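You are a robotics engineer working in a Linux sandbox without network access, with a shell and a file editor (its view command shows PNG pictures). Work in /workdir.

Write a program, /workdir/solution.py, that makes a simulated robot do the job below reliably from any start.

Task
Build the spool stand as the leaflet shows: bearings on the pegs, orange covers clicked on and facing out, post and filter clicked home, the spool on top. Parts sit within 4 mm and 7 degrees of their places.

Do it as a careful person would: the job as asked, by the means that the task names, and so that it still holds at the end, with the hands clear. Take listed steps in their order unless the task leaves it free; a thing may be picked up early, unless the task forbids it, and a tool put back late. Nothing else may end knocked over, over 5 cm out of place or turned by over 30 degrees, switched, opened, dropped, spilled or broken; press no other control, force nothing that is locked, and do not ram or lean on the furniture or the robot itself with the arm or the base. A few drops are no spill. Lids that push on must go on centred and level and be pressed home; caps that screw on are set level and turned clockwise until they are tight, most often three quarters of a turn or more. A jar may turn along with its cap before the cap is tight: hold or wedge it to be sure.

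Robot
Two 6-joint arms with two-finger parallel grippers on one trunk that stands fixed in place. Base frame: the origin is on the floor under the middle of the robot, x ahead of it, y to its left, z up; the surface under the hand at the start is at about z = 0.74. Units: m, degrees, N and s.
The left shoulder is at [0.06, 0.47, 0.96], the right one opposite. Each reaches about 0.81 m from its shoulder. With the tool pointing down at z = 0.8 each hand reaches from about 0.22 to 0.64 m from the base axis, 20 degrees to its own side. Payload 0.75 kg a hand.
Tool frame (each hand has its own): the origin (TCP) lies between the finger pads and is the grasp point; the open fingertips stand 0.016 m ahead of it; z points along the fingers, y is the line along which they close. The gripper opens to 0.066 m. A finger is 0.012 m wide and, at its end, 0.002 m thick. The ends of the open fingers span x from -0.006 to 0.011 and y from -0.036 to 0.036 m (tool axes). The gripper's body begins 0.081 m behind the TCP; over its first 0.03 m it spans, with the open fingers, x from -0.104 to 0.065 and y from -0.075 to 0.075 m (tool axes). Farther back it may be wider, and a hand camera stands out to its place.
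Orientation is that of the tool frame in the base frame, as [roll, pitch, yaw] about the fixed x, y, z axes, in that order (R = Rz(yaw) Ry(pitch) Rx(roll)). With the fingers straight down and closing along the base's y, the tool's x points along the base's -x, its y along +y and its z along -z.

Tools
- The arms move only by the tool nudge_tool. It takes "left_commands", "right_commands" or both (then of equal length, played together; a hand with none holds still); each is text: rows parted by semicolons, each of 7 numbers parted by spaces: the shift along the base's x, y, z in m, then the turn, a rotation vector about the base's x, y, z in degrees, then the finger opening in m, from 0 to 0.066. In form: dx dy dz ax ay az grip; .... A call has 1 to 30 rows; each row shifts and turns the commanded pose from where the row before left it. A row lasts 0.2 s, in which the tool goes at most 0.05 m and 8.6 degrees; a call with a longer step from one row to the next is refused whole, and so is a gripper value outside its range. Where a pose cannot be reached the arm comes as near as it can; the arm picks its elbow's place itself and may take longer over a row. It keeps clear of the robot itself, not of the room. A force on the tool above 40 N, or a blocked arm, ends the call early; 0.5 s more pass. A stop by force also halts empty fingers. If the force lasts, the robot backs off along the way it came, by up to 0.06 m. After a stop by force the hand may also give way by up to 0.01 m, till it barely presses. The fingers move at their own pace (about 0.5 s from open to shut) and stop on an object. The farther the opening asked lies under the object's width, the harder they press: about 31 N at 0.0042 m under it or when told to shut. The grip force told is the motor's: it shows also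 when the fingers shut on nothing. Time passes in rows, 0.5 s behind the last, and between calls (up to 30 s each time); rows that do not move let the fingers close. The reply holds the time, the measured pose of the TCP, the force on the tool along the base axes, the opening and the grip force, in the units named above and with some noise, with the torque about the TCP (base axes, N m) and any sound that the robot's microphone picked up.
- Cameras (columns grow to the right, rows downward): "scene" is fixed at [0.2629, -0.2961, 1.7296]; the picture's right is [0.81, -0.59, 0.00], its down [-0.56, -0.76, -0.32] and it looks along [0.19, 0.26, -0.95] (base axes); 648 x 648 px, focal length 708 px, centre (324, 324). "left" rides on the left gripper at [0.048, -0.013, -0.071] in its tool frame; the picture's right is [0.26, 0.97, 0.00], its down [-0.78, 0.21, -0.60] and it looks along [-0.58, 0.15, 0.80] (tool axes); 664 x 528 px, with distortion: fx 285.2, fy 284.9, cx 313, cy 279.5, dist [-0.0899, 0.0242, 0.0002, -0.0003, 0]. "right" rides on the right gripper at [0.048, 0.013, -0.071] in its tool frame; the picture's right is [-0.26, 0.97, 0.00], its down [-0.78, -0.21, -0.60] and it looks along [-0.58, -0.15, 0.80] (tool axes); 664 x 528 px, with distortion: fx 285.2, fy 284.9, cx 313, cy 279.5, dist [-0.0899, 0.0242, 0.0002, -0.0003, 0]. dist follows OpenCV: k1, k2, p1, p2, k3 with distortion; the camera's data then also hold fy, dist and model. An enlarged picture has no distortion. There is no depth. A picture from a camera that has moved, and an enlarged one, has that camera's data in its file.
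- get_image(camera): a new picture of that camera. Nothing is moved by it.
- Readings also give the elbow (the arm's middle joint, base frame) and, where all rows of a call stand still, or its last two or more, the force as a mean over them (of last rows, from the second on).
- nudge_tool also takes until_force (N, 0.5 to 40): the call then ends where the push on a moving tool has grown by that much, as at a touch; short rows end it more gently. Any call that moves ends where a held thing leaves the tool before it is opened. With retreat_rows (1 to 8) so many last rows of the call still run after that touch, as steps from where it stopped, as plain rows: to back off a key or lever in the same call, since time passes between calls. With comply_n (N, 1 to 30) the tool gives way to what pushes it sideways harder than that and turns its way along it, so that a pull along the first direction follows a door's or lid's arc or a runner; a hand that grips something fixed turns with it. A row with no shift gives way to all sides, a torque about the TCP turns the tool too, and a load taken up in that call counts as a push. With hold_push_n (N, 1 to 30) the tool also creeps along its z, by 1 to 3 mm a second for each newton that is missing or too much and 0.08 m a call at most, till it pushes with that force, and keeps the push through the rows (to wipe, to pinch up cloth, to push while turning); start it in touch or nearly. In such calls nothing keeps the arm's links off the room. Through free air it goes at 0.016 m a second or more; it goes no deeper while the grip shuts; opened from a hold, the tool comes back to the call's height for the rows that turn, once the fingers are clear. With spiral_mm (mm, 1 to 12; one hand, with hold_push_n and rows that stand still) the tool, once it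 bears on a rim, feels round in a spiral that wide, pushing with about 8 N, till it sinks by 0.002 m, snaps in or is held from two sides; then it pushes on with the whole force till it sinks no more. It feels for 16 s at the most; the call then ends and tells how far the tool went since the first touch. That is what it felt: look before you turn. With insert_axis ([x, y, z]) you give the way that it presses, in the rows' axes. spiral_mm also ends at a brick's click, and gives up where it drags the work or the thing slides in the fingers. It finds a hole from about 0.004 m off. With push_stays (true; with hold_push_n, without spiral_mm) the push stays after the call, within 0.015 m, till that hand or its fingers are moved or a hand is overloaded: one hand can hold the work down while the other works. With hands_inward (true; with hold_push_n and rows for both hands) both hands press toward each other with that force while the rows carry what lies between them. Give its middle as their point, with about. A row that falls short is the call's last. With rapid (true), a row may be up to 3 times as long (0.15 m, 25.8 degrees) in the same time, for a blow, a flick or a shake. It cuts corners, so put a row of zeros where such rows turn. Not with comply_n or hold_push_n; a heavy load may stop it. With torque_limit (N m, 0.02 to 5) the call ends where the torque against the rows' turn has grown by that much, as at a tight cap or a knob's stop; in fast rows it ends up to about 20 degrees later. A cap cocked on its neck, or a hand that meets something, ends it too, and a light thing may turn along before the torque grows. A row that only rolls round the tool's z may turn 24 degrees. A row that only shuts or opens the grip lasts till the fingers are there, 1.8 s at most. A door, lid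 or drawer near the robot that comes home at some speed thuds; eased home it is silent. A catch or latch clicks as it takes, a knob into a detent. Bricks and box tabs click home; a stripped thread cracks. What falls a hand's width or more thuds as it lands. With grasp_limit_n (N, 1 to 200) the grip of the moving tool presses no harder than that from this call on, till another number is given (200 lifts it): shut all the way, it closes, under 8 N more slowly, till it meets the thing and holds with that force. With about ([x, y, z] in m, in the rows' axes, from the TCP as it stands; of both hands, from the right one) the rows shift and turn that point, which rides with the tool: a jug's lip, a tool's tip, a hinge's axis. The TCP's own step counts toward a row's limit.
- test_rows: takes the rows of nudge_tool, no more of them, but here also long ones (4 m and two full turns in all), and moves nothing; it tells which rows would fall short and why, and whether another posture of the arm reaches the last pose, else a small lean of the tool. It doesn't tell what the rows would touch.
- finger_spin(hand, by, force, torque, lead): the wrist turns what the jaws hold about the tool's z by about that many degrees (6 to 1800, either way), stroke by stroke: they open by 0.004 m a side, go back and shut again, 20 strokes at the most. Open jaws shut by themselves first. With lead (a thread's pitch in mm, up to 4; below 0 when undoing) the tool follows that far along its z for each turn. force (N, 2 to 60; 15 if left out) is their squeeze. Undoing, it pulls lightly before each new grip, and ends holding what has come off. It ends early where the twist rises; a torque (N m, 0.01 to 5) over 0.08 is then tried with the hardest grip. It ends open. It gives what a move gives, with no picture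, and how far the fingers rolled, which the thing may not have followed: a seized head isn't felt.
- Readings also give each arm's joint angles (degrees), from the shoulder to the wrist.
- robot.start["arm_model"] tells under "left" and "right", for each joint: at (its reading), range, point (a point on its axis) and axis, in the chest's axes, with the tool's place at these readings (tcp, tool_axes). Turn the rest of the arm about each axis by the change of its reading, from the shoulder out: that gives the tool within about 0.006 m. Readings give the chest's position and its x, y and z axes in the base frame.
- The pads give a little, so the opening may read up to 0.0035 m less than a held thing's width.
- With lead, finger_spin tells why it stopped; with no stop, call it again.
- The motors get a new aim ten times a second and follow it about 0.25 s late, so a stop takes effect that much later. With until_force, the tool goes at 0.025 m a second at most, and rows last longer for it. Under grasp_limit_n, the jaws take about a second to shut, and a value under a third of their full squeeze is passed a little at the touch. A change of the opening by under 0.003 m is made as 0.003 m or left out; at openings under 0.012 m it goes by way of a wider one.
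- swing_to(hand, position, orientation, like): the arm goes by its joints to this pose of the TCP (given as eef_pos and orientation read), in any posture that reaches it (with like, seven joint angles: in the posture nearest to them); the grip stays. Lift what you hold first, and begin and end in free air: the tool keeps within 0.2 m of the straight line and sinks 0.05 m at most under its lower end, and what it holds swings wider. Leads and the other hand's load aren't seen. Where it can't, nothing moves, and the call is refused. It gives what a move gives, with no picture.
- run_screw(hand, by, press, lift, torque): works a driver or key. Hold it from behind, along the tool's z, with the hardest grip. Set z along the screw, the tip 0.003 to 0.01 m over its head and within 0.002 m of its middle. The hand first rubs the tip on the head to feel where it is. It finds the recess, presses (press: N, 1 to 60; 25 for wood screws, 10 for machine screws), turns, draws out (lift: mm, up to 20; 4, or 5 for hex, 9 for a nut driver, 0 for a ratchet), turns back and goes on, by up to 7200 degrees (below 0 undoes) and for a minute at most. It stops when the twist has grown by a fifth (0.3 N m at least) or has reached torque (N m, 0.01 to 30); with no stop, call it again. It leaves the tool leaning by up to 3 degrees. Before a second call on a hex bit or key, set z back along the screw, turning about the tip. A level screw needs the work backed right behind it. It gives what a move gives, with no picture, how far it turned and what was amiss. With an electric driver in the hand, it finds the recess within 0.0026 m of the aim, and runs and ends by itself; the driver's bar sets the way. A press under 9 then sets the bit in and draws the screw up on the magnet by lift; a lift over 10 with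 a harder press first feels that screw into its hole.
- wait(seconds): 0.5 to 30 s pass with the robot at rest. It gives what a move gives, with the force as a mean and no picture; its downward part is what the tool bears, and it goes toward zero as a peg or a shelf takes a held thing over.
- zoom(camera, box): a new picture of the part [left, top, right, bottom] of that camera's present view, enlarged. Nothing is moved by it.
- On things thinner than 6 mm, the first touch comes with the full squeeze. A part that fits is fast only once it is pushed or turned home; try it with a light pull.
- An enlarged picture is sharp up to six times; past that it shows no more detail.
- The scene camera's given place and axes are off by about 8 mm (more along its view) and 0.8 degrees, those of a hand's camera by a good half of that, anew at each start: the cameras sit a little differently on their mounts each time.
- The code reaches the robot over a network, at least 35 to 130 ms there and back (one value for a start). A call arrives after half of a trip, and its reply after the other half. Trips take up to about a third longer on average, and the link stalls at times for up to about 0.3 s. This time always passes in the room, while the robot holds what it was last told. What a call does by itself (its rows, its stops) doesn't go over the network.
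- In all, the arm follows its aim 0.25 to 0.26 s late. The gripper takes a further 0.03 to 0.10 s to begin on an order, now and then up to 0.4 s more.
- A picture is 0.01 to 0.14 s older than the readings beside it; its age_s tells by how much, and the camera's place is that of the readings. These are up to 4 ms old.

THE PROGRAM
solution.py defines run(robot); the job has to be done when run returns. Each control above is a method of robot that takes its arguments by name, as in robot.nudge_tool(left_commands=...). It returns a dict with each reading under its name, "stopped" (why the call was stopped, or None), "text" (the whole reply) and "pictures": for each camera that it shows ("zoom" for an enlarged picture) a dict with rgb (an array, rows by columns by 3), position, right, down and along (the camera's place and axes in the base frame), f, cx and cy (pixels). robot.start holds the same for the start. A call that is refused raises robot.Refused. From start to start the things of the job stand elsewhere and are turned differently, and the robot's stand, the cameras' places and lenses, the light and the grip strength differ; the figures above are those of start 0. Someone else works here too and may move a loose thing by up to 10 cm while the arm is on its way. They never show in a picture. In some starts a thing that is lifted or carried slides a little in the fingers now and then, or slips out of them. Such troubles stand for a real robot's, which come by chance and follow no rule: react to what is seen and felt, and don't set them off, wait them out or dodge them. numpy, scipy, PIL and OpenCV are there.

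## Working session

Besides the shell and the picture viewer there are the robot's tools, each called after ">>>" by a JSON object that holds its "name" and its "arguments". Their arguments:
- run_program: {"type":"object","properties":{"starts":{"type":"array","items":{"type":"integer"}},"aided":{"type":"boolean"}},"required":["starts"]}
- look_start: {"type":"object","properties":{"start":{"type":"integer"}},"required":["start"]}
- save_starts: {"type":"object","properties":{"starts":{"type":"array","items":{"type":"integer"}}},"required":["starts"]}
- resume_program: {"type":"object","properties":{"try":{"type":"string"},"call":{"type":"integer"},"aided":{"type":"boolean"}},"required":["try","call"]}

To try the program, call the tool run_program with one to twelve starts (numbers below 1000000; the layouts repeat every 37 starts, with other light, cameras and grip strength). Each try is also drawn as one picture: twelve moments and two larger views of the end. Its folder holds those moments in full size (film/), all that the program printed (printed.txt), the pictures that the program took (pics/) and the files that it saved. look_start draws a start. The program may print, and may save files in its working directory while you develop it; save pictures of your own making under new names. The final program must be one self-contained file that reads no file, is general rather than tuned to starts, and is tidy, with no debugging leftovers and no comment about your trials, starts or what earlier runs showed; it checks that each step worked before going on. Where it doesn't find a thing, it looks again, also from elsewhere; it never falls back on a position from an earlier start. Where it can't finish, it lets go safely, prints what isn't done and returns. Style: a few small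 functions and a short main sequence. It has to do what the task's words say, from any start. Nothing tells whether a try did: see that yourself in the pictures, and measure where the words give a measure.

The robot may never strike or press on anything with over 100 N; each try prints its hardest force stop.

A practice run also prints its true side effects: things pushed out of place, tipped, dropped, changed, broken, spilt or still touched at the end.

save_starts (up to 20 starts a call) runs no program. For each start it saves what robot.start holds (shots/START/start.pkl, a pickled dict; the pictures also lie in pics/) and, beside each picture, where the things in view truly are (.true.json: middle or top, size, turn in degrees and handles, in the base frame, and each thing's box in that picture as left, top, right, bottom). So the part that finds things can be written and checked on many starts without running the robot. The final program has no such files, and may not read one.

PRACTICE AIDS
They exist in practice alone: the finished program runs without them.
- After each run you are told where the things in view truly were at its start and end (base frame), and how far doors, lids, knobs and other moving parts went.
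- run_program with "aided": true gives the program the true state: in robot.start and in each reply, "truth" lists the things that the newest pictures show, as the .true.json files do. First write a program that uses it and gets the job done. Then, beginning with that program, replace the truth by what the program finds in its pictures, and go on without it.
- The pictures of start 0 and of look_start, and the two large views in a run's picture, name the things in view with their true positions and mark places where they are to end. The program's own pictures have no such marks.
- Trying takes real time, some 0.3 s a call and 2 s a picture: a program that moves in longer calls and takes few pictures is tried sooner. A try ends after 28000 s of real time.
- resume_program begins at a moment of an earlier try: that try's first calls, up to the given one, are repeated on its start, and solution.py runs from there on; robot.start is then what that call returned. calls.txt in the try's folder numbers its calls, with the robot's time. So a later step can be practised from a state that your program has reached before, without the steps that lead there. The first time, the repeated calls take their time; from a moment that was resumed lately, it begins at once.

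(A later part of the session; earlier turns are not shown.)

View /workdir/v/a.png

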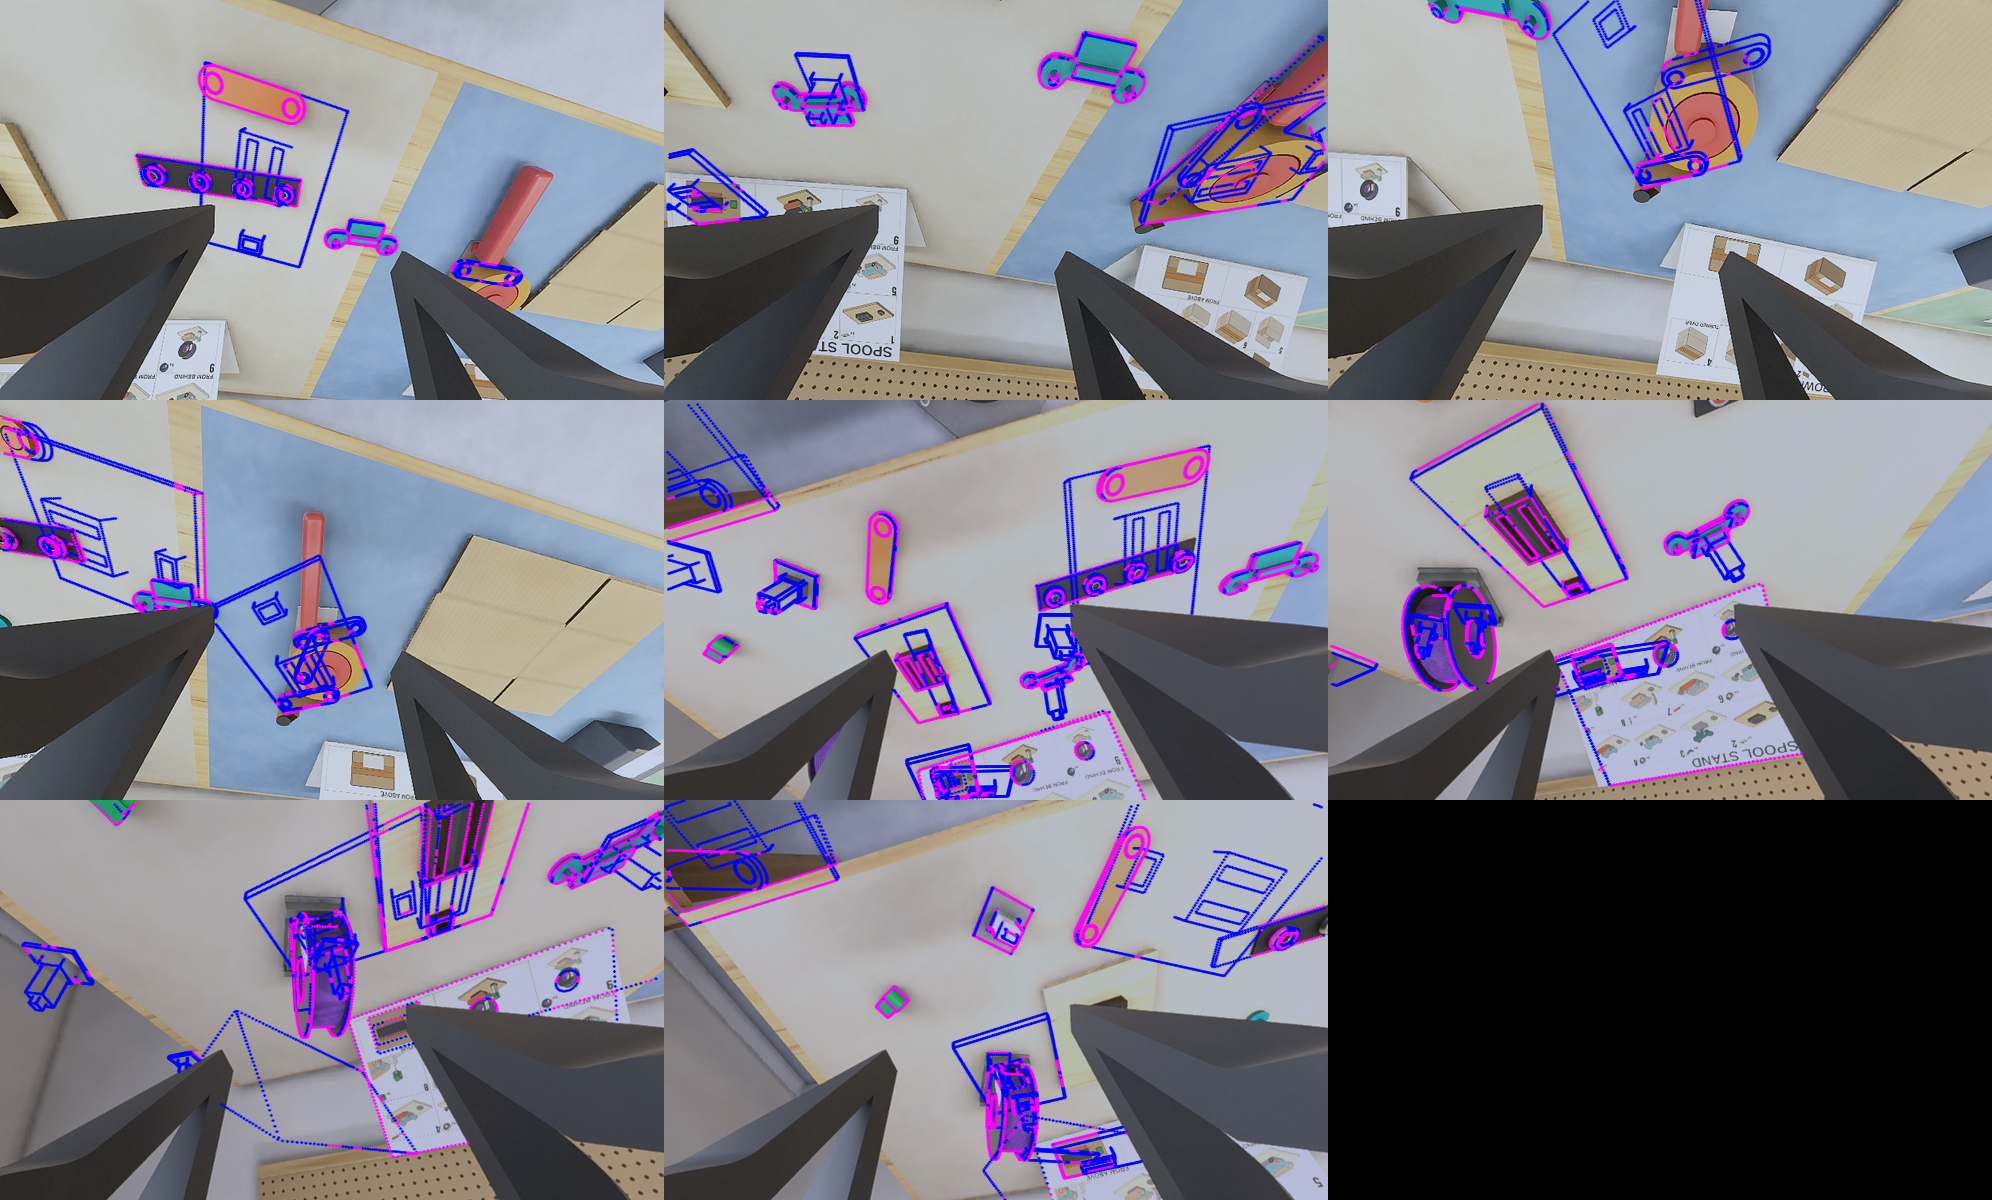

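```bash
cd /workdir && ls -la . src v dev && cat src/a_geom.py src/b_shapes.py
```

```text
.:
total 68
drwxr-xr-x 10 agent agent  4096 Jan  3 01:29 .
drwxr-xr-x 22 root  root   4096 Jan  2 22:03 ..
drwxr-xr-x  2 agent agent  4096 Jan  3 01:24 dev
-rw-r--r--  1 agent agent     0 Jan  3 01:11 log.txt
-rwxr-xr-x  1 agent agent   118 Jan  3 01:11 mk.sh
drwxr-xr-x  2 agent agent  4096 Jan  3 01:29 old
drwxr-xr-x  2 agent agent  4096 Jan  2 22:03 pics
drwxr-xr-x 26 agent agent  4096 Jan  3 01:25 runs
drwxr-xr-x 22 agent agent  4096 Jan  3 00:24 shots
-rw-r--r--  1 agent agent 16873 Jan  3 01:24 solution.py
drwxr-xr-x  2 agent agent  4096 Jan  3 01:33 src
drwxr-xr-x  3 agent agent  4096 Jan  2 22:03 start0
-rw-r--r--  1 agent agent  2683 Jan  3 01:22 tools.py
drwxr-xr-x  2 agent agent  4096 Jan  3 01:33 v

dev:
total 60
drwxr-xr-x  2 agent agent 4096 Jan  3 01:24 .
drwxr-xr-x 10 agent agent 4096 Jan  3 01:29 ..
-rw-r--r--  1 agent agent 1314 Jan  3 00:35 a_geom.py
-rw-r--r--  1 agent agent 3110 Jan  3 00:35 b_models.py
-rw-r--r--  1 agent agent 2122 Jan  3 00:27 basic.py
-rw-r--r--  1 agent agent 7482 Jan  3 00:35 c_vision.py
-rw-r--r--  1 agent agent  588 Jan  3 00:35 dbg.py
-rw-r--r--  1 agent agent 1565 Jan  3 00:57 kin.py
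-rw-r--r--  1 agent agent 2048 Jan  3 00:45 param.py
-rw-r--r--  1 agent agent 1270 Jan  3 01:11 t1.py
-rw-r--r--  1 agent agent  519 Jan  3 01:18 t2.py
-rw-r--r--  1 agent agent  688 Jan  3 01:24 t3.py
-rw-r--r--  1 agent agent 1743 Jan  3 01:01 t_simple.py
-rw-r--r--  1 agent agent  971 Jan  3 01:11 t_util.py

src:
total 40
drwxr-xr-x  2 agent agent  4096 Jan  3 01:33 .
drwxr-xr-x 10 agent agent  4096 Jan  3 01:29 ..
-rw-r--r--  1 agent agent  1476 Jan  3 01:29 a_geom.py
-rw-r--r--  1 agent agent  4403 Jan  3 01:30 b_shapes.py
-rw-r--r--  1 agent agent  4909 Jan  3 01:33 c_parts.py
-rw-r--r--  1 agent agent 10475 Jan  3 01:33 d_vision.py

v:
total 5956
drwxr-xr-x  2 agent agent    4096 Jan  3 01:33 .
drwxr-xr-x 10 agent agent    4096 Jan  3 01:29 ..
-rw-r--r--  1 agent agent 2628328 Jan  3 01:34 a.png
-rw-r--r--  1 agent agent  131362 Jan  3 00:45 cal.pkl
-rw-r--r--  1 agent agent    1043 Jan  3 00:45 cal.py
-rw-r--r--  1 agent agent    1886 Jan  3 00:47 cal2.py
-rw-r--r--  1 agent agent     946 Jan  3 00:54 cal3.py
-rw-r--r--  1 agent agent    1431 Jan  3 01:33 det.py
-rw-r--r--  1 agent agent    3639 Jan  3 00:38 dims.py
-rw-r--r--  1 agent agent     648 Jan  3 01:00 f.py
-rw-r--r--  1 agent agent    1425 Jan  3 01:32 fing.pkl
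-rw-r--r--  1 agent agent    1394 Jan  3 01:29 fing.py
-rw-r--r--  1 agent agent    2506 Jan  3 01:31 fing2.py
-rw-r--r--  1 agent agent     449 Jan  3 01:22 fr.py
-rw-r--r--  1 agent agent     853 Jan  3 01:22 fr2.py
-rw-r--r--  1 agent agent     903 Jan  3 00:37 g.py
-rw-r--r--  1 agent agent     334 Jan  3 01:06 g2.py
-rw-r--r--  1 agent agent    1564 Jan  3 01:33 h.py
-rw-r--r--  1 agent agent     393 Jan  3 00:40 k.py
-rw-r--r--  1 agent agent     988 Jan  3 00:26 lay.py
-rw-r--r--  1 agent agent    1437 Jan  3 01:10 lay2.py
-rw-r--r--  1 agent agent 3227840 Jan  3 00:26 leaf.png
-rw-r--r--  1 agent agent    1179 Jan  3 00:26 leaf.py
-rw-r--r--  1 agent agent     241 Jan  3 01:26 s1.py
-rw-r--r--  1 agent agent     613 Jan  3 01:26 s2.py
-rw-r--r--  1 agent agent     653 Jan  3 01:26 s3.py
-rw-r--r--  1 agent agent     424 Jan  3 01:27 s4.py
-rw-r--r--  1 agent agent    1063 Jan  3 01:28 s5.py
import functools
import itertools

import cv2
import numpy as np
from scipy.optimize import least_squares
from scipy.spatial import ConvexHull
from scipy.spatial.transform import Rotation

# ---------------------------------------------------------------- geometry
# Lengths are in mm and angles in degrees; a pose is a 4 x 4 matrix.

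X, Y, Z = np.eye(3)
SAME = np.eye(4)
TABLE = 740.0
norm, inv = np.linalg.norm, np.linalg.inv


def unit(v):
    return np.asarray(v, float) / (norm(v, axis=-1, keepdims=True) + 1e-12)


def pose(at=(0, 0, 0), axes=np.eye(3)):
    T = np.eye(4)
    T[:3, :3], T[:3, 3] = axes, at
    return T


def turn(vector, about=(0, 0, 0)):
    R = cv2.Rodrigues(np.radians(np.asarray(vector, float)))[0]
    return pose(about - R @ np.asarray(about, float), R)


def facing(z, y, at=(0, 0, 0)):
    """The pose with this z axis and a y axis as near to the given one as can be."""
    z = unit(z)
    x = unit(np.cross(y, z))
    return pose(at, np.c_[x, np.cross(z, x), z])


def apply(T, points):
    return np.asarray(points, float) @ T[:3, :3].T + T[:3, 3]


def gap(A, B):
    """The shift and the rotation vector that take pose A to pose B."""
    R = Rotation.from_matrix(B[:3, :3] @ A[:3, :3].T)
    return np.r_[B[:3, 3] - A[:3, 3], R.as_rotvec(degrees=True)]


def moved(T, step):
    return pose(T[:3, 3] + step[:3], turn(step[3:])[:3, :3] @ T[:3, :3])


def angle(a, b):
    return np.degrees(np.arccos(np.clip(unit(a) @ unit(b), -1, 1)))


# ------------------------------------------------------------------ shapes

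def box(x, y, z):
    """Corners of a box; a single number stands for the range from minus to plus it."""
    return np.array(list(itertools.product(*[(-r, r) if np.isscalar(r) else r for r in (x, y, z)])), float)


def rectangle(x, y, z):
    return box(x, y, [z])[[0, 1, 3, 2]]


def ring(radius, z, x=0.0, sides=36):
    a = np.linspace(0, 2 * np.pi, sides, endpoint=False)
    return np.c_[x + radius * np.cos(a), radius * np.sin(a), np.full(sides, z)]


def drum(radius, z, x=0.0, sides=36):
    return np.vstack([ring(radius, h, x, sides) for h in z])


def along_edges(edges, spacing):
    """Rows of point, direction and whatever else is known of an edge, at even steps along each."""
    rows = []
    for a, b, *known in edges:
        n = max(1, round(norm(b - a) / spacing))
        rows.append(np.c_[a + np.outer((np.arange(n) + 0.5) / n, b - a), [np.hstack([unit(b - a), *known])] * n])
    return np.vstack(rows)


class Shape:
    """Convex solids (colour, corners) with flat marks on them (colour, outline, normal)."""

    def __init__(self, solids, marks=(), spacing=1.5):
        self.colours = np.array([item[0] for item in [*solids, *marks]])
        self.corners = np.vstack([corners for _, corners in solids])
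        self.low, self.high = self.corners.min(0), self.corners.max(0)
        self.middle = (self.low + self.high) / 2
        self.radius = norm(self.corners - self.middle, axis=1).max()
        self.planes, edges = [], []
        for k, (_, corners) in enumerate(solids):
            hull = ConvexHull(corners)
            normals = hull.equations[:, :3]
            self.planes.append(np.unique(hull.equations.round(4), axis=0))
            edges += [(*corners[np.delete(hull.simplices[i], side)], normals[i], normals[j], normals[i] + normals[j], k)
                      for (i, side), j in np.ndenumerate(hull.neighbors) if j > i and normals[i] @ normals[j] < 0.9999]
        self.skin = np.r_[self.corners, along_edges(edges, 2 * spacing)[:, :3]]
        for k, (_, outline, normal) in enumerate(marks, len(solids)):
            edges += [(a, b, normal, normal, unit(a - outline.mean(0)), k) for a, b in zip(outline, np.roll(outline, 1, 0))]
        rows = along_edges(edges, spacing)
        for k, planes in enumerate(self.planes):
            buried = (rows[:, :3] @ planes[:, :3].T + planes[:, 3]).max(1) < 0.05
            rows = rows[~buried | (rows[:, -1] == k) | (rows[:, -1] >= len(solids))]
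        self.points, self.tangents, self.n1, self.n2, self.outward = np.split(rows[:, :-1], 5, axis=1)
        self.colour, self.printed = self.colours[rows[:, -1].astype(int)], rows[:, -1] >= len(solids)

    def distance(self, points, limit):
        """How near the points come to the solids (own axes), at most the limit."""
        near = points[((points > self.low - limit) & (points < self.high + limit)).all(1)]
        if not len(near):
            return limit
        return min(limit, *((near @ planes[:, :3].T + planes[:, 3]).max(1).min() for planes in self.planes))

    def hides(self, eye, points):
        """Which points lie behind one of the solids as seen from the eye (own axes)."""
        hidden = np.zeros(len(points), bool)
        rays = points - eye
        ends = 1 - 0.6 / norm(rays, axis=1)
        for planes in self.planes:
            height = planes[:, :3] @ eye + planes[:, 3] + 0.05
            slope = rays @ planes[:, :3].T
            t = -height / np.where(abs(slope) < 1e-9, 1e-9, slope)
            enter = np.where(slope < 0, t, 0).max(1, initial=0)
            hidden |= enter < np.minimum(np.where(slope >= 0, t, 1).min(1, initial=1), ends)
        return hidden


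class Body:
    """A shape at a pose."""

    def __init__(self, shape, at=None):
        self.shape, self.pose = shape, at

    @property
    def middle(self):
        return apply(self.pose, self.shape.middle)


def clearance(these, those, limit):
    """The least distance between two sets of bodies, at most the limit."""
    for a, b in itertools.product(these, those):
        if norm(a.middle - b.middle) < a.shape.radius + b.shape.radius + limit:
            T = inv(a.pose) @ b.pose
            limit = b.shape.distance(apply(inv(T), a.shape.skin), a.shape.distance(apply(T, b.shape.skin), limit))
            if limit < 0:
                break
    return limit
```

```bash
cd /workdir && cat src/c_parts.py src/d_vision.py
```

```text
# ------------------------------------------------------------------- parts

class Kind(Shape):
    """A shape that can be looked for.

    clue: a colour, where that is on the part, and about how wide it shows.
    rests: the poses in which it lies on the table. twins: turns that leave it the same.
    pinches: a point, an axis and a width at which fingers can hold it.
    """

    def __init__(self, name, solids, marks=(), clue=None, rests=(SAME,), twins=(SAME,), pinches=(), spacing=1.5):
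        super().__init__(solids, marks, spacing)
        self.name, self.clue, self.twins, self.pinches = name, clue, twins, pinches
        self.rests = [pose(TABLE * Z) @ rest for rest in rests]


def lying(rotation, height):
    return pose(height * Z) @ turn(rotation)


def on_sheet(outline):
    return apply(pose([0, -96.5, 0]) @ turn(54.3 * X), outline)


def across(points):
    return points[:, [0, 2, 1]]


HALF_TURNS = (SAME, turn(180 * Z))
SHEET = turn(54.3 * X)[:3, 2]

BASE = Kind(
    'base',
    [('wood', box(70, (-119.8, 74.9), (3.5, 15))), ('black', box(26.5, 32, (15, 33.4))),
     ('black', box(14, (-107.3, -85.3), (15, 29.4)))],
    [('any', rectangle(5.1, 26.9, 33.4) + 13.25 * s * X, Z) for s in (-1, 1)]
    + [('any', rectangle(9.75, 6.7, 29.4) - 96.3 * Y, Z)],
    clue=('black', (0, 0, 28), 62), spacing=2)
FRAME = Kind(
    'frame',
    [('teal', corners) for corners in [
        drum(14, (0, 7), -40), drum(14, (0, 7), 40), box(40, (-14, 1.9), (0, 7)), box(21.9, (-13.9, -4.2), (7, 15.3)),
        np.r_[box(25, (-32.2, -14), (0, 7)), box(23.65, (-34, -14), (1, 6))],
        *(np.r_[drum(3.8, (7, 19.4), x, 16), ring(3.15, 20.5, x, 16)] for x in (-40, 40))]],
    clue=('teal', (0, -10, 7), 56),
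    pinches=[((0, -24, 3.5), X, 50), ((0, -8, 7.6), Z, 15.3), ((0, -25, 3.5), Z, 7)])
COVER = Kind(
    'cover', [('orange', np.r_[drum(14, (0, 9), -40), drum(14, (0, 9), 40)])],
    [('any', ring(radius, 9, x), Z) for x in (-40, 40) for radius in (7.7, 8.7)],
    clue=('orange', (0, 0, 6), 56), twins=HALF_TURNS,
    pinches=[((x, 0, 4.5), Y, 28) for x in (-30, 0, 30)] + [((0, y, 4.5), Z, 9) for y in (-9, 9)])
BEARING = Kind(
    'bearing', [('steel', drum(11, (-3.5, 3.5)))],
    [(colour, ring(radius, 3.5 * s), s * Z) for s in (-1, 1) for colour, radius in (('red', 9.3), ('steel', 6))],
    clue=('red', (0, 0, 3.5), 12), rests=[pose(15.5 * Z)],
    twins=[turn(a * Z) @ flip for a in range(0, 360, 15) for flip in (SAME, turn(180 * X))],
    pinches=[((0, 0, 0), X, 22)])
POST = Kind(
    'post',
    [('grey', box(11, 8, (14, 58))), ('grey', box(8, 5, (0, 14))),
     ('grey', np.r_[box(6, 3.25, (58, 67)), box(5.2, 2.45, (58, 68.5))])],
    clue=('grey', (0, 0, 36), 36), twins=HALF_TURNS, pinches=[((0, 0, 50), X, 22), ((0, 0, 50), Y, 16)])
FILTER = Kind(
    'filter', [('green', box(11.2, 10.2, (0, 17.6))), ('green', across(drum(11, (-12, 12))) + 23.6 * Z)],
    [('any', across(ring(8.4, 12.5 * s)) + 23.6 * Z, s * Y) for s in (-1, 1)],
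    clue=('green', (0, 0, 17), 30), rests=[lying(90 * Y, 11.2)], twins=HALF_TURNS,
    pinches=[((0, 0, 9), X, 22.4), ((0, 0, 9), Y, 20.4), ((0, 0, 23.6), Y, 25), ((0, 0, 21), X, 22.4)])
SPOOL = Kind(
    'spool',
    [('black', drum(70, (19.65, 22.5), 0, 72)), ('black', drum(70, (-22.5, -19.65), 0, 72)),
     ('purple', drum(58, (-19.65, 19.65), 0, 72))],
    [('any', ring(26, 22.5 * s), s * Z) for s in (-1, 1)],
    clue=('purple', (0, 0, 0), 60), rests=[lying(90 * X, 77)], twins=(SAME, turn(180 * Y)),
    pinches=[((0, 52, 0), Z, 45)], spacing=3)
RACK = Kind('rack', [('black', box(98, 18, (0, 5)))] + [('', drum(6, (5, 12), x, 8)) for x in (-78, -26, 26, 78)],
            clue=('black', (0, 0, 5), 78), twins=HALF_TURNS, spacing=3)
HOLDER = Kind('holder', [('grey', box(25, 25, (0, 5))), ('grey', box(14, 11, (5, 19))),
                         ('grey', box(11, 8, (19, 63.5))), ('grey', box(6, 3.25, (63.5, 74)))],
              clue=('grey', (0, 0, 15), 56), twins=HALF_TURNS)
CHOCK = Kind('chock', [('', box(55, 36, (0, 20)))], spacing=4)
LEAFLET = Kind(
    'leaflet', [('grey', np.r_[on_sheet(box(210, (0, 326), [0])), box(210, [96.5], [0])])],
    [('black', on_sheet(rectangle((104, 171), (27, 67), 0)), SHEET), ('wood', on_sheet(rectangle((79, 174), (10, 84), 0)), SHEET),
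     ('black', on_sheet(ring(23, 0) + [-19, 66, 0]), SHEET), ('black', on_sheet(ring(16, 0) + [-147, 59, 0]), SHEET)],
    clue=('purple', on_sheet([-24, 68, 0]), 18), spacing=8)


@functools.cache
def fingers(opening):
    sections = [box(x, np.add(y, opening / 2), [z]) for x, y, z in [
        ((-1.4, 8.6), (0, 2), 16), ((-14.1, 15.7), (3.5, 17.5), -20), ((-17, 17.3), (4.3, 21), -28),
        ((-27, 28), (6, 25.5), -48), (20, (6.5, 25.5), -72)]]
    pieces = [('black', sections[:2]), ('', sections[1:3]), ('', sections[2:])]
    return Shape([(colour, np.vstack(piece) * [1, s, 1]) for colour, piece in pieces for s in (-1, 1)])


# ------------------------------------------------------------------ vision

# Hue, tolerance and least chroma of each colour, where the table counts as neutral.
HUES = {'red': (26, 14, 0.12), 'orange': (52, 12, 0.14), 'wood': (72, 25, 0.04), 'green': (173, 20, 0.15),
        'teal': (211, 19, 0.13), 'grey': (250, 45, 0.025), 'purple': (290, 18, 0.12)}


def ramp(x, low, high):
    return np.clip((x - low) / (high - low), 0, 1)


class View:
    """A picture without distortion, with the pose of its camera and the fingers in front of it."""

    def __init__(self, picture, table_colour, at, mount, fingers):
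        self.rgb = np.float32(picture['rgb'] / table_colour)
        self.f, self.centre = picture['f'], np.array([picture['cx'], picture['cy']]) - 0.5
        self.size = np.array(self.rgb.shape[1::-1])
        self.pose, self.mount, self.fingers = at, mount, fingers
        self.maps = {}

    def project(self, points):
        local = apply(inv(self.pose), points)
        depth = np.maximum(local[..., 2:], 1.0)
        return self.f * local[..., :2] / depth + self.centre, depth[..., 0]

    def onto(self, pixel, height):
        """Where the ray through a pixel comes down to this height."""
        ray = self.pose[:3, :3] @ np.r_[(pixel - self.centre) / self.f, 1]
        return self.pose[:3, 3] + ray * (height - self.pose[2, 3]) / min(ray[2], -1e-3)

    def likeness(self, colour):
        """How much each pixel looks like a colour, from 0 to 1."""
        if colour not in self.maps:
            rgb = cv2.GaussianBlur(self.rgb, (0, 0), 0.7)
            if colour in HUES:
                hue, tolerance, least = HUES[colour]
                r, g, b = np.moveaxis(rgb / (rgb.sum(2, keepdims=True) + 0.15), 2, 0)
                chroma = ((r - g) / 2 ** 0.5 + 1j * (r + g - 2 * b) / 6 ** 0.5) * np.exp(-1j * np.radians(hue))
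                like = ramp(abs(np.angle(chroma, deg=True)) / tolerance, 1.3, 0.7) * ramp(abs(chroma) / least, 0.5, 1)
                like *= ramp(rgb.max(2), 0.25, 0.4) if colour in ('grey', 'wood') else 1
            elif colour == 'black':
                like = ramp(rgb.max(2), 0.7, 0.4)
            else:
                like = 1 - self.likeness('red') * (colour == 'steel')
            self.maps[colour] = np.float32(like)
        return self.maps[colour]


def sample(image, spots):
    return cv2.remap(image, np.float32(spots), None, cv2.INTER_LINEAR, borderMode=cv2.BORDER_REPLICATE)


class Edges:
    """The edge points of a body that a view should show."""

    def __init__(self, view, body, others=()):
        self.view, self.body, shape = view, body, body.shape
        rays = unit(apply(inv(body.pose), view.pose[:3, 3]) - shape.points)
        c1, c2 = (rays * shape.n1).sum(1), (rays * shape.n2).sum(1)
        crease = (np.minimum(c1, c2) > 0.1) & (((shape.n1 * shape.n2).sum(1) < 0.85) | shape.printed)
        index = np.flatnonzero(((c1 * c2 < 0) & ~shape.printed | crease) & (shape.colour != ''))
        self.whole = len(index)
        world = apply(body.pose, shape.points[index])
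        pixel, depth = view.project(world)
        shown = ((pixel > 3) & (pixel < view.size - 4)).all(1) & (depth > 15)
        for other in {body, Body(view.fingers, view.pose @ inv(view.mount)), *others}:
            back = inv(other.pose)
            shown[shown] = ~other.shape.hides(apply(back, view.pose[:3, 3]), apply(back, world[shown]))
        index, world, self.pixel = index[shown], world[shown], pixel[shown]
        self.points, self.colour, self.count = shape.points[index], shape.colour[index], len(index)
        self.border = (~crease | shape.printed)[index] & (self.colour != 'any')
        self.scale = view.f / np.median(depth[shown]) if self.count else 1.0
        self.along, outward = (unit(view.project(world + 0.1 * v[index] @ body.pose[:3, :3].T)[0] - self.pixel)
                               for v in (shape.tangents, shape.outward))
        self.normal = self.along[:, ::-1] * [1, -1]
        self.normal *= np.where((self.normal * outward).sum(1) < 0, -1, 1)[:, None]

    def likeness(self, spots):
        """How much the picture has each point's own colour at that point's row of spots."""
        like = np.zeros(spots.shape[:2], np.float32)
        for colour in set(self.colour):
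            own = self.colour == colour
            like[own] = sample(self.view.likeness(colour), spots[own])
        return like

    def slide(self, step, reach):
        """The colour contrast across the borders at the best shift in the picture, and that shift in space."""
        if self.border.sum() < 8:
            return 0.0, np.zeros(3)
        steps = np.arange(-reach // step, reach // step + 1) * step
        shifts = np.array(list(itertools.product(steps, steps)))
        spots = self.pixel[:, None] + self.scale * shifts
        across = self.scale * step * self.normal[:, None]
        contrast = (self.likeness(spots - across) - self.likeness(spots + across))[self.border].mean(0)
        best = np.argmax(contrast - 0.03 * norm(shifts, axis=1) / reach)
        return contrast[best], self.view.pose[:3, :2] @ shifts[best]

    def scan(self, reach):
        """Note the picture's edges within reach of each point."""
        self.step = step = max(1.0, reach * self.scale / 14)
        n = max(5, int(reach * self.scale / step)) + 4
        offsets = step * np.arange(-n, n + 1)
        spots = self.pixel[:, None] + offsets[:, None] * self.normal[:, None]
        soft = cv2.GaussianBlur(self.view.rgb, (0, 0), 0.8 * step)
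        strip = np.mean([sample(soft, spots + k * step * self.along[:, None]) for k in (-1.5, 0, 1.5)], 0)
        slope = norm(strip[:, 2:] - strip[:, :-2], axis=2)
        before, peak, after = slope[:, 1:-3], slope[:, 2:-2], slope[:, 3:-1]
        self.offsets = offsets[3:-3] + step * np.clip((after - before) / (4 * peak - 2 * before - 2 * after + 1e-6), -0.5, 0.5)
        like = self.likeness(spots)
        inner, outer = like[:, :-6], like[:, 6:]
        self.strength = (peak > before) * (peak >= after) * peak ** 2 / (peak ** 2 + 0.06 ** 2) * inner * np.where(
            self.border[:, None], 1 - 0.6 * outer, 0.5 * outer)
        return self

    def match(self, width):
        """For each point: where it is, how far its edge lies off, a weight, and the direction of that."""
        view = self.view
        world = apply(self.body.pose, self.points)
        pixel, depth = view.project(world)
        off = self.offsets - ((pixel - self.pixel) * self.normal).sum(1)[:, None]
        weights = self.strength * np.exp(-0.5 * (off / max(width * self.scale, 0.8 * self.step)) ** 2)
        total = weights.sum(1)
        slant = -((pixel - view.centre) * self.normal).sum(1) / view.f
        off = (weights * off).sum(1) / (total + 1e-9) * depth / view.f
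        return world, off, total / (total + 0.25), np.c_[self.normal, slant] @ view.pose[:3, :3].T

    def found(self):
        """How many of the border points lie on an edge of the picture."""
        return int(np.sum(self.match(0.3)[2][self.border] > 0.4))


def fit(views, bodies, groups, reach, others=()):
    """Move groups of bodies and cameras till the bodies' edges lie on the pictures' edges.

    A group is (members, how far it may be off along and about x, y, z); it turns about its
    first member. Returns the matched edges.
    """
    prior = np.concatenate([np.asarray(spread, float) + 1e-4 for _, spread in groups]) ** -2
    total = np.zeros(len(prior))
    while True:
        edges = [Edges(view, body, [*bodies, *others]) for view in views for body in bodies]
        edges = [e.scan(reach) for e in edges if e.count]
        for width in reach * np.array([0.6, 0.6, 0.45, 0.45, 0.3, 0.3, 0.2, 0.2]):
            H, g = np.diag(prior), -prior * total
            for e in edges:
                world, off, weight, direction = e.match(width)
                J = np.hstack([((e.body in members) - (e.view in members)) * np.c_[
                    direction, np.radians(np.cross(world - members[0].pose[:3, 3], direction))] for members, _ in groups])
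                weight = weight / (0.15 + 1.0 / e.scale + 0.3 * width) ** 2
                H += J.T @ (J * weight[:, None])
                g += J.T @ (weight * off)
            steps = np.linalg.solve(H, g)
            total += steps
            for (members, _), step in zip(groups, steps.reshape(-1, 6)):
                change = moved(members[0].pose, step) @ inv(members[0].pose)
                for member in members:
                    member.pose = change @ member.pose
        if reach < 1.3:
            return edges
        reach /= 2


def support(edges, body):
    """The share of a body's border that the pictures bear out."""
    own = [e for e in edges if e.body is body]
    return sum(e.found() for e in own) / (sum(e.border.sum() for e in own) + 5)


def spots(view, kind):
    """Resting poses of a kind at the patches of its colour that have about its size."""
    colour, point, size = kind.clue
    _, _, stats, centres = cv2.connectedComponentsWithStats(np.uint8(view.likeness(colour) > 0.5))
    for (area, centre), rest in itertools.product(zip(stats[1:, 4], centres[1:]), kind.rests):
        own = apply(rest, point)
        spot = view.onto(centre, own[2])
        width = area ** 0.5 * view.project(spot)[1] / view.f
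        if 0.45 < width / size < 1.8 and 170 < spot[0] < 850 and -800 < spot[1] < 480:
            yield [turn(yaw * Z, spot) @ pose(spot - own) @ rest for yaw in range(0, 360, 10)]


def best_match(view, kind, guesses, reach, others=()):
    """The guess, shifted across the picture, whose colours suit the view best."""
    tries = [(*Edges(view, Body(kind, guess), others).slide(max(1.5, kind.radius / 14), reach), guess) for guess in guesses]
    contrast, shift, guess = max(tries, key=lambda t: t[0])
    return contrast, pose(shift) @ guess


def sightings(view, kind, spread, others=()):
    """The matched edges of all things of a kind that a view shows."""
    for guesses in spots(view, kind):
        contrast, guess = best_match(view, kind, guesses, 0.5 * kind.radius, others)
        if contrast > 0.1:
            body = Body(kind, guess)
            body.pose = pose(view.onto(view.project(body.middle)[0], apply(guesses[0], kind.middle)[2]) - body.middle) @ guess
            for edges in fit([view], [body], [([body], spread)], max(3, kind.radius / 7), others):
                edges.contrast = contrast
                yield edges
```

```bash
cd /workdir && cat dev/kin.py v/h.py v/det.py mk.sh; cat dev/t_simple.py dev/t_util.py dev/t3.py
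```

```text
LIMITS = np.array([[-175, 175], [-104, 70], [2, 178], [-175, 175], [-105, 126], [-175, 175]], float)
UPPER, BEND, FORE, HAND = 305.94, 11.31, 300.0, 199.8
TOOL0 = pose(HAND * X, np.c_[-Z, Y, X])
def chain(side, q):
    s = side
    T = [pose([59.7, -470 * s, 960.2]) @ turn(s * q[0] * Z)]
    T.append(T[-1] @ turn(q[1] * Y))
    T.append(T[-1] @ pose([60, 0, 300]) @ turn((q[2] - 90) * Y))
    T.append(T[-1] @ turn(s * q[3] * X))
    T.append(T[-1] @ pose(FORE * X) @ turn(q[4] * Y))
    T.append(T[-1] @ turn(s * q[5] * X))
    return T + [T[-1] @ TOOL0]
def fk(side, q): return chain(side, q)[-1]
def ik(side, T):
    s = side
    w = T[:3, 3] - HAND * T[:3, 2] - [59.7, -470 * s, 960.2]
    d = norm(w)
    if not 150 < d < UPPER + FORE - 1: return None
    az = np.degrees(np.arctan2(w[1], w[0]))
    q1 = np.degrees(np.arccos(w[2] / d) - np.arccos((UPPER ** 2 + d * d - FORE ** 2) / (2 * UPPER * d))) - BEND
    q2 = 180 + BEND - np.degrees(np.arccos((UPPER ** 2 + FORE ** 2 - d * d) / (2 * UPPER * FORE)))
    R = (turn(az * Z) @ turn((q1 + q2 - 90) * Y)).T[:3, :3] @ T[:3, :3] @ TOOL0[:3, :3].T
    q = np.r_[s * az, q1, q2, np.degrees([s * np.arctan2(R[1, 0], -R[2, 0]), np.arccos(np.clip(R[0, 0], -1, 1)), s * np.arctan2(R[0, 1], R[0, 2])])]
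    return q if ((q > LIMITS[:, 0]) & (q < LIMITS[:, 1])).all() else None
def reading(r, h): return pose(1000 * np.array(r[h + '_eef_pos']), Rotation.from_euler('xyz', r[h + '_orientation'], degrees=True).as_matrix())
def joints(r, h): return np.delete(r[h + '_joint angles'], 2)
SIDE = {'left': -1, 'right': 1}
import sys,pickle,time,glob,json; sys.path[:0]=['/workdir']
from tools import *
for f in ('a_geom','b_shapes','c_parts','d_vision'): exec(open(f'/workdir/src/{f}.py').read())
exec(open('/workdir/dev/kin.py').read())
np.set_printoptions(suppress=True,precision=2,linewidth=170)
def overlay(view, edges, gamma=.7, scale=1):
    im = np.ascontiguousarray((np.clip(view.rgb*.62,0,1) ** gamma * 255).astype(np.uint8))
    if scale != 1: im = cv2.resize(im, None, fx=scale, fy=scale, interpolation=cv2.INTER_CUBIC)
    for e in edges:
        if e.view is not view or not e.count: continue
        world, off, w, _ = e.match(0.3)
        for u, k in zip((view.project(world)[0] + .5) * scale - .5, w):
            cv2.circle(im, tuple(int(round(a * 16)) for a in u), 12, (255, 0, 255) if k > .4 else (0, 0, 255), -1, cv2.LINE_AA, 4)
    return im
STARTS=(0,1,2,3,4,5,7,9,11,13,16,19)
def campose(p): return facing(p['along'],p['down'],1000*np.asarray(p['position']))

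def things(s):
    out={}
    for f in glob.glob(f'/workdir/shots/{s}/pics/*.true.json'):
        for t in json.load(open(f))['things']: out[(t['name'],tuple(t['centre']))]=t
    try:
        for r in pickle.load(open(f'/workdir/runs/011_start{s}/rec.pkl','rb')):
            for t in r[4]: out[(t['name'],tuple(t['centre']))]=t
    except FileNotFoundError: pass
    return list(out.values())
NAMES={'stand base':BASE,'roller frame':FRAME,'frame cover':COVER,'ball bearing':BEARING,'guide post':POST,'dust filter':FILTER,'small spool':SPOOL,'bearing rack':RACK,'post holder':HOLDER,'leaflet':LEAFLET}
from h import *
def views(s):
    rec=pickle.load(open(f'runs/011_start{s}/rec.pkl','rb')); out=[]
    for k in (0,7):
        h=rec[k][1]; tab=np.median(np.vstack([rec[k+i][3]['rgb'][20:200].reshape(-1,3) for i in (0,1)]),0)
        M=inv(reading(rec[k][2],h))@campose(rec[k][3]); nowhere=Shape([('',box(1,1,1)-500)])
        V=[View(rec[k+i][3],tab,M.copy(),M,nowhere) for i in range(4)]
        F=Body(fingers(66),SAME); sc,sh=Edges(V[0],F).slide(1,14); F.pose=pose(sh)
        fit(V,[F],[([F],[6,6,6,.4,.4,.4])],6); M1=inv(F.pose)@M
        if __name__=='__main__' and 0: print(s,h,gap(M,M1))
        for i,v in enumerate(V):
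            v.h=h; v.q=ik(SIDE[h],reading(rec[k+i][2],h)); v.mount=M1; v.fingers=fingers(66); v.pose=fk(SIDE[h],v.q)@M1
        out+=V
    return out
if __name__=='__main__':
  for s in map(int,sys.argv[1:]):
    T=things(s); V=views(s); E=[]
    for kind in (BASE,RACK,FRAME,COVER,BEARING,FILTER,SPOOL,HOLDER,LEAFLET):
        t0=time.time(); o=[]
        for i,v in enumerate(V):
            for e in sightings(v,kind,[20,20,20,5,5,10]):
                d=min([norm(e.body.middle-1e3*np.array(t['centre'])) for t in T if NAMES.get(t['name']) is kind]+[999])
                o.append('%d:c%.2f s%.2f v%.2f d%.0f'%(i,e.contrast,support([e],e.body),e.count/e.whole,d)); E.append(e)
        print(s,kind.name,'%.1fs'%(time.time()-t0),' | '.join(o))
    mont([overlay(v,E)[:400] for v in V],'v/a.png',3)
#!/bin/bash
cd /workdir/dev; cat a_geom.py b_models.py c_vision.py kin.py t_simple.py t_util.py "$@" > ../solution.py
import pickle
np.set_printoptions(suppress=True,precision=1,linewidth=200)
DQ={'left':np.array([-0.49,-1.11,0.14,1.73,0.5,0.92]),'right':np.array([-1.77,-0.91,0.93,4.44,-0.28,2.53])}
LOG=open('log.txt','w')
def log(*a): print(*a,file=LOG,flush=True)
class A:
    def __init__(s,robot,h):
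        s.r=robot; s.h=h; s.s=SIDE[h]; s.last=robot.start; s.cmd=reading(s.last,h); s.g=66; s.b=np.zeros(6)
    @property
    def q(s): return ik(s.s,reading(s.last,s.h))
    @property
    def T(s): return fk(s.s,s.q+DQ[s.h])
    def send(s,qs,rest=0,split=1,**kw):
        rows=[]
        for q1 in qs:
            q0=ik(s.s,s.cmd); n=int(abs(q1-q0).max()/4)+split
            for i in range(n):
                T=fk(s.s,q0+(q1-q0)*(i+1)/n); d=gap(s.cmd,T); s.cmd=T
                m=int(max(norm(d[:3])/45,norm(d[3:])/8))+1
                rows+=[' '.join('%.6f'%v for v in (*d[:3]/1e3/m,*d[3:]/m,s.g/1e3))]*m
        rows+=['0 0 0 0 0 0 %.4f'%(s.g/1e3)]*rest
        while rows:
            s.last=s.r.nudge_tool(**{s.h+'_commands':';'.join(rows[:30])},**kw); rows=rows[30:]
            if s.last['stopped']: log('STOP',s.last['stopped']); s.cmd=reading(s.last,s.h); break
        for l in s.last['text'].split('\n'):
            if not l.startswith(('t:','left','right','chest')): log('  >',l)
    def go(s,T,n=0,**kw):
        qt=ik(s.s,T)-DQ[s.h]; s.send([qt+s.b],**kw)
        for i in range(n):
            if norm(gap(T,s.T)[:3])<.7: break
            s.b+=(qt-s.q)*.8; s.send([qt+s.b])
        s.show(T)
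    def show(s,T=None): log('t%.0f'%s.last['t'],s.h,s.T[:3,3],'' if T is None else gap(T,s.T),'F',s.last[s.h+'_ft_force'],'w',s.last[s.h+'_width'],s.last[s.h+'_gripper_force'])
    def grip(s,g,**kw): s.g=g; s.send([],rest=4,**kw); s.show()
def truth(r,name):
    return [t for t in r.get('truth',[]) if t['name']==name]
def showtruth(robot,names=None,cam='scene'):
    r=robot.get_image(camera=cam)
    for t in r['truth']:
        if names is None or t['name'] in names: log('   T',{k:v for k,v in t.items() if k not in('box','size')})
    return r
def line(arm,T,n=3,**kw):
    T0=arm.T; d=gap(T0,T); m=int(max(norm(d[:3])/15,norm(d[3:])/5))+1
    arm.send([ik(arm.s,moved(T0,d*(i+1)/m))-DQ[arm.h]+arm.b for i in range(m)],**kw)
    qt=ik(arm.s,T)-DQ[arm.h]
    for i in range(n):
        if norm(gap(T,arm.T)[:3])<.8: break
        arm.b+=(qt-arm.q)*.8; arm.send([qt+arm.b])
    arm.show(T)
def back(T,d): return T@pose([0,0,-d])
def zoomat(robot,p,half=70,cam='scene',pic=None):
    v=View(pic or robot.start['pictures'][cam]); u,d=v.project(np.array(p,float)); h=half*v.f/d
    return robot.zoom(camera=cam,box=[int(max(0,u[0]-h)),int(max(0,u[1]-h)),int(min(v.size[0],u[0]+h)),int(min(v.size[1],u[1]+h))])
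def run(robot):
    for h in DQ: DQ[h]*=0
    L,R=A(robot,'left'),A(robot,'right'); rec=[]
    def snap(a,tag):
        r=robot.zoom(camera=a.h,box=[0,0,664,528]); rec.append((tag,a.h,{k:v for k,v in a.last.items() if k not in('pictures','text')},r['pictures']['zoom'],r.get('truth')))
    for a in (L,R):
        for y,x,p in((130,330,3),(130,400,30),(400,400,30),(400,330,3)):
            a.go(turn([0,-p,0],[x,-a.s*y,1020])@facing(-Z,Y,[x,-a.s*y,1020])); snap(a,'survey')
        a.go(facing(-Z,Y,[400,-a.s*200,1000]))
        for g in (66,45,25):
            a.grip(g); snap(a,'finger')
        a.g=66; a.go(facing(-Z,Y,[330,-a.s*400,1050]))
    pickle.dump(rec,open('rec.pkl','wb'))
```

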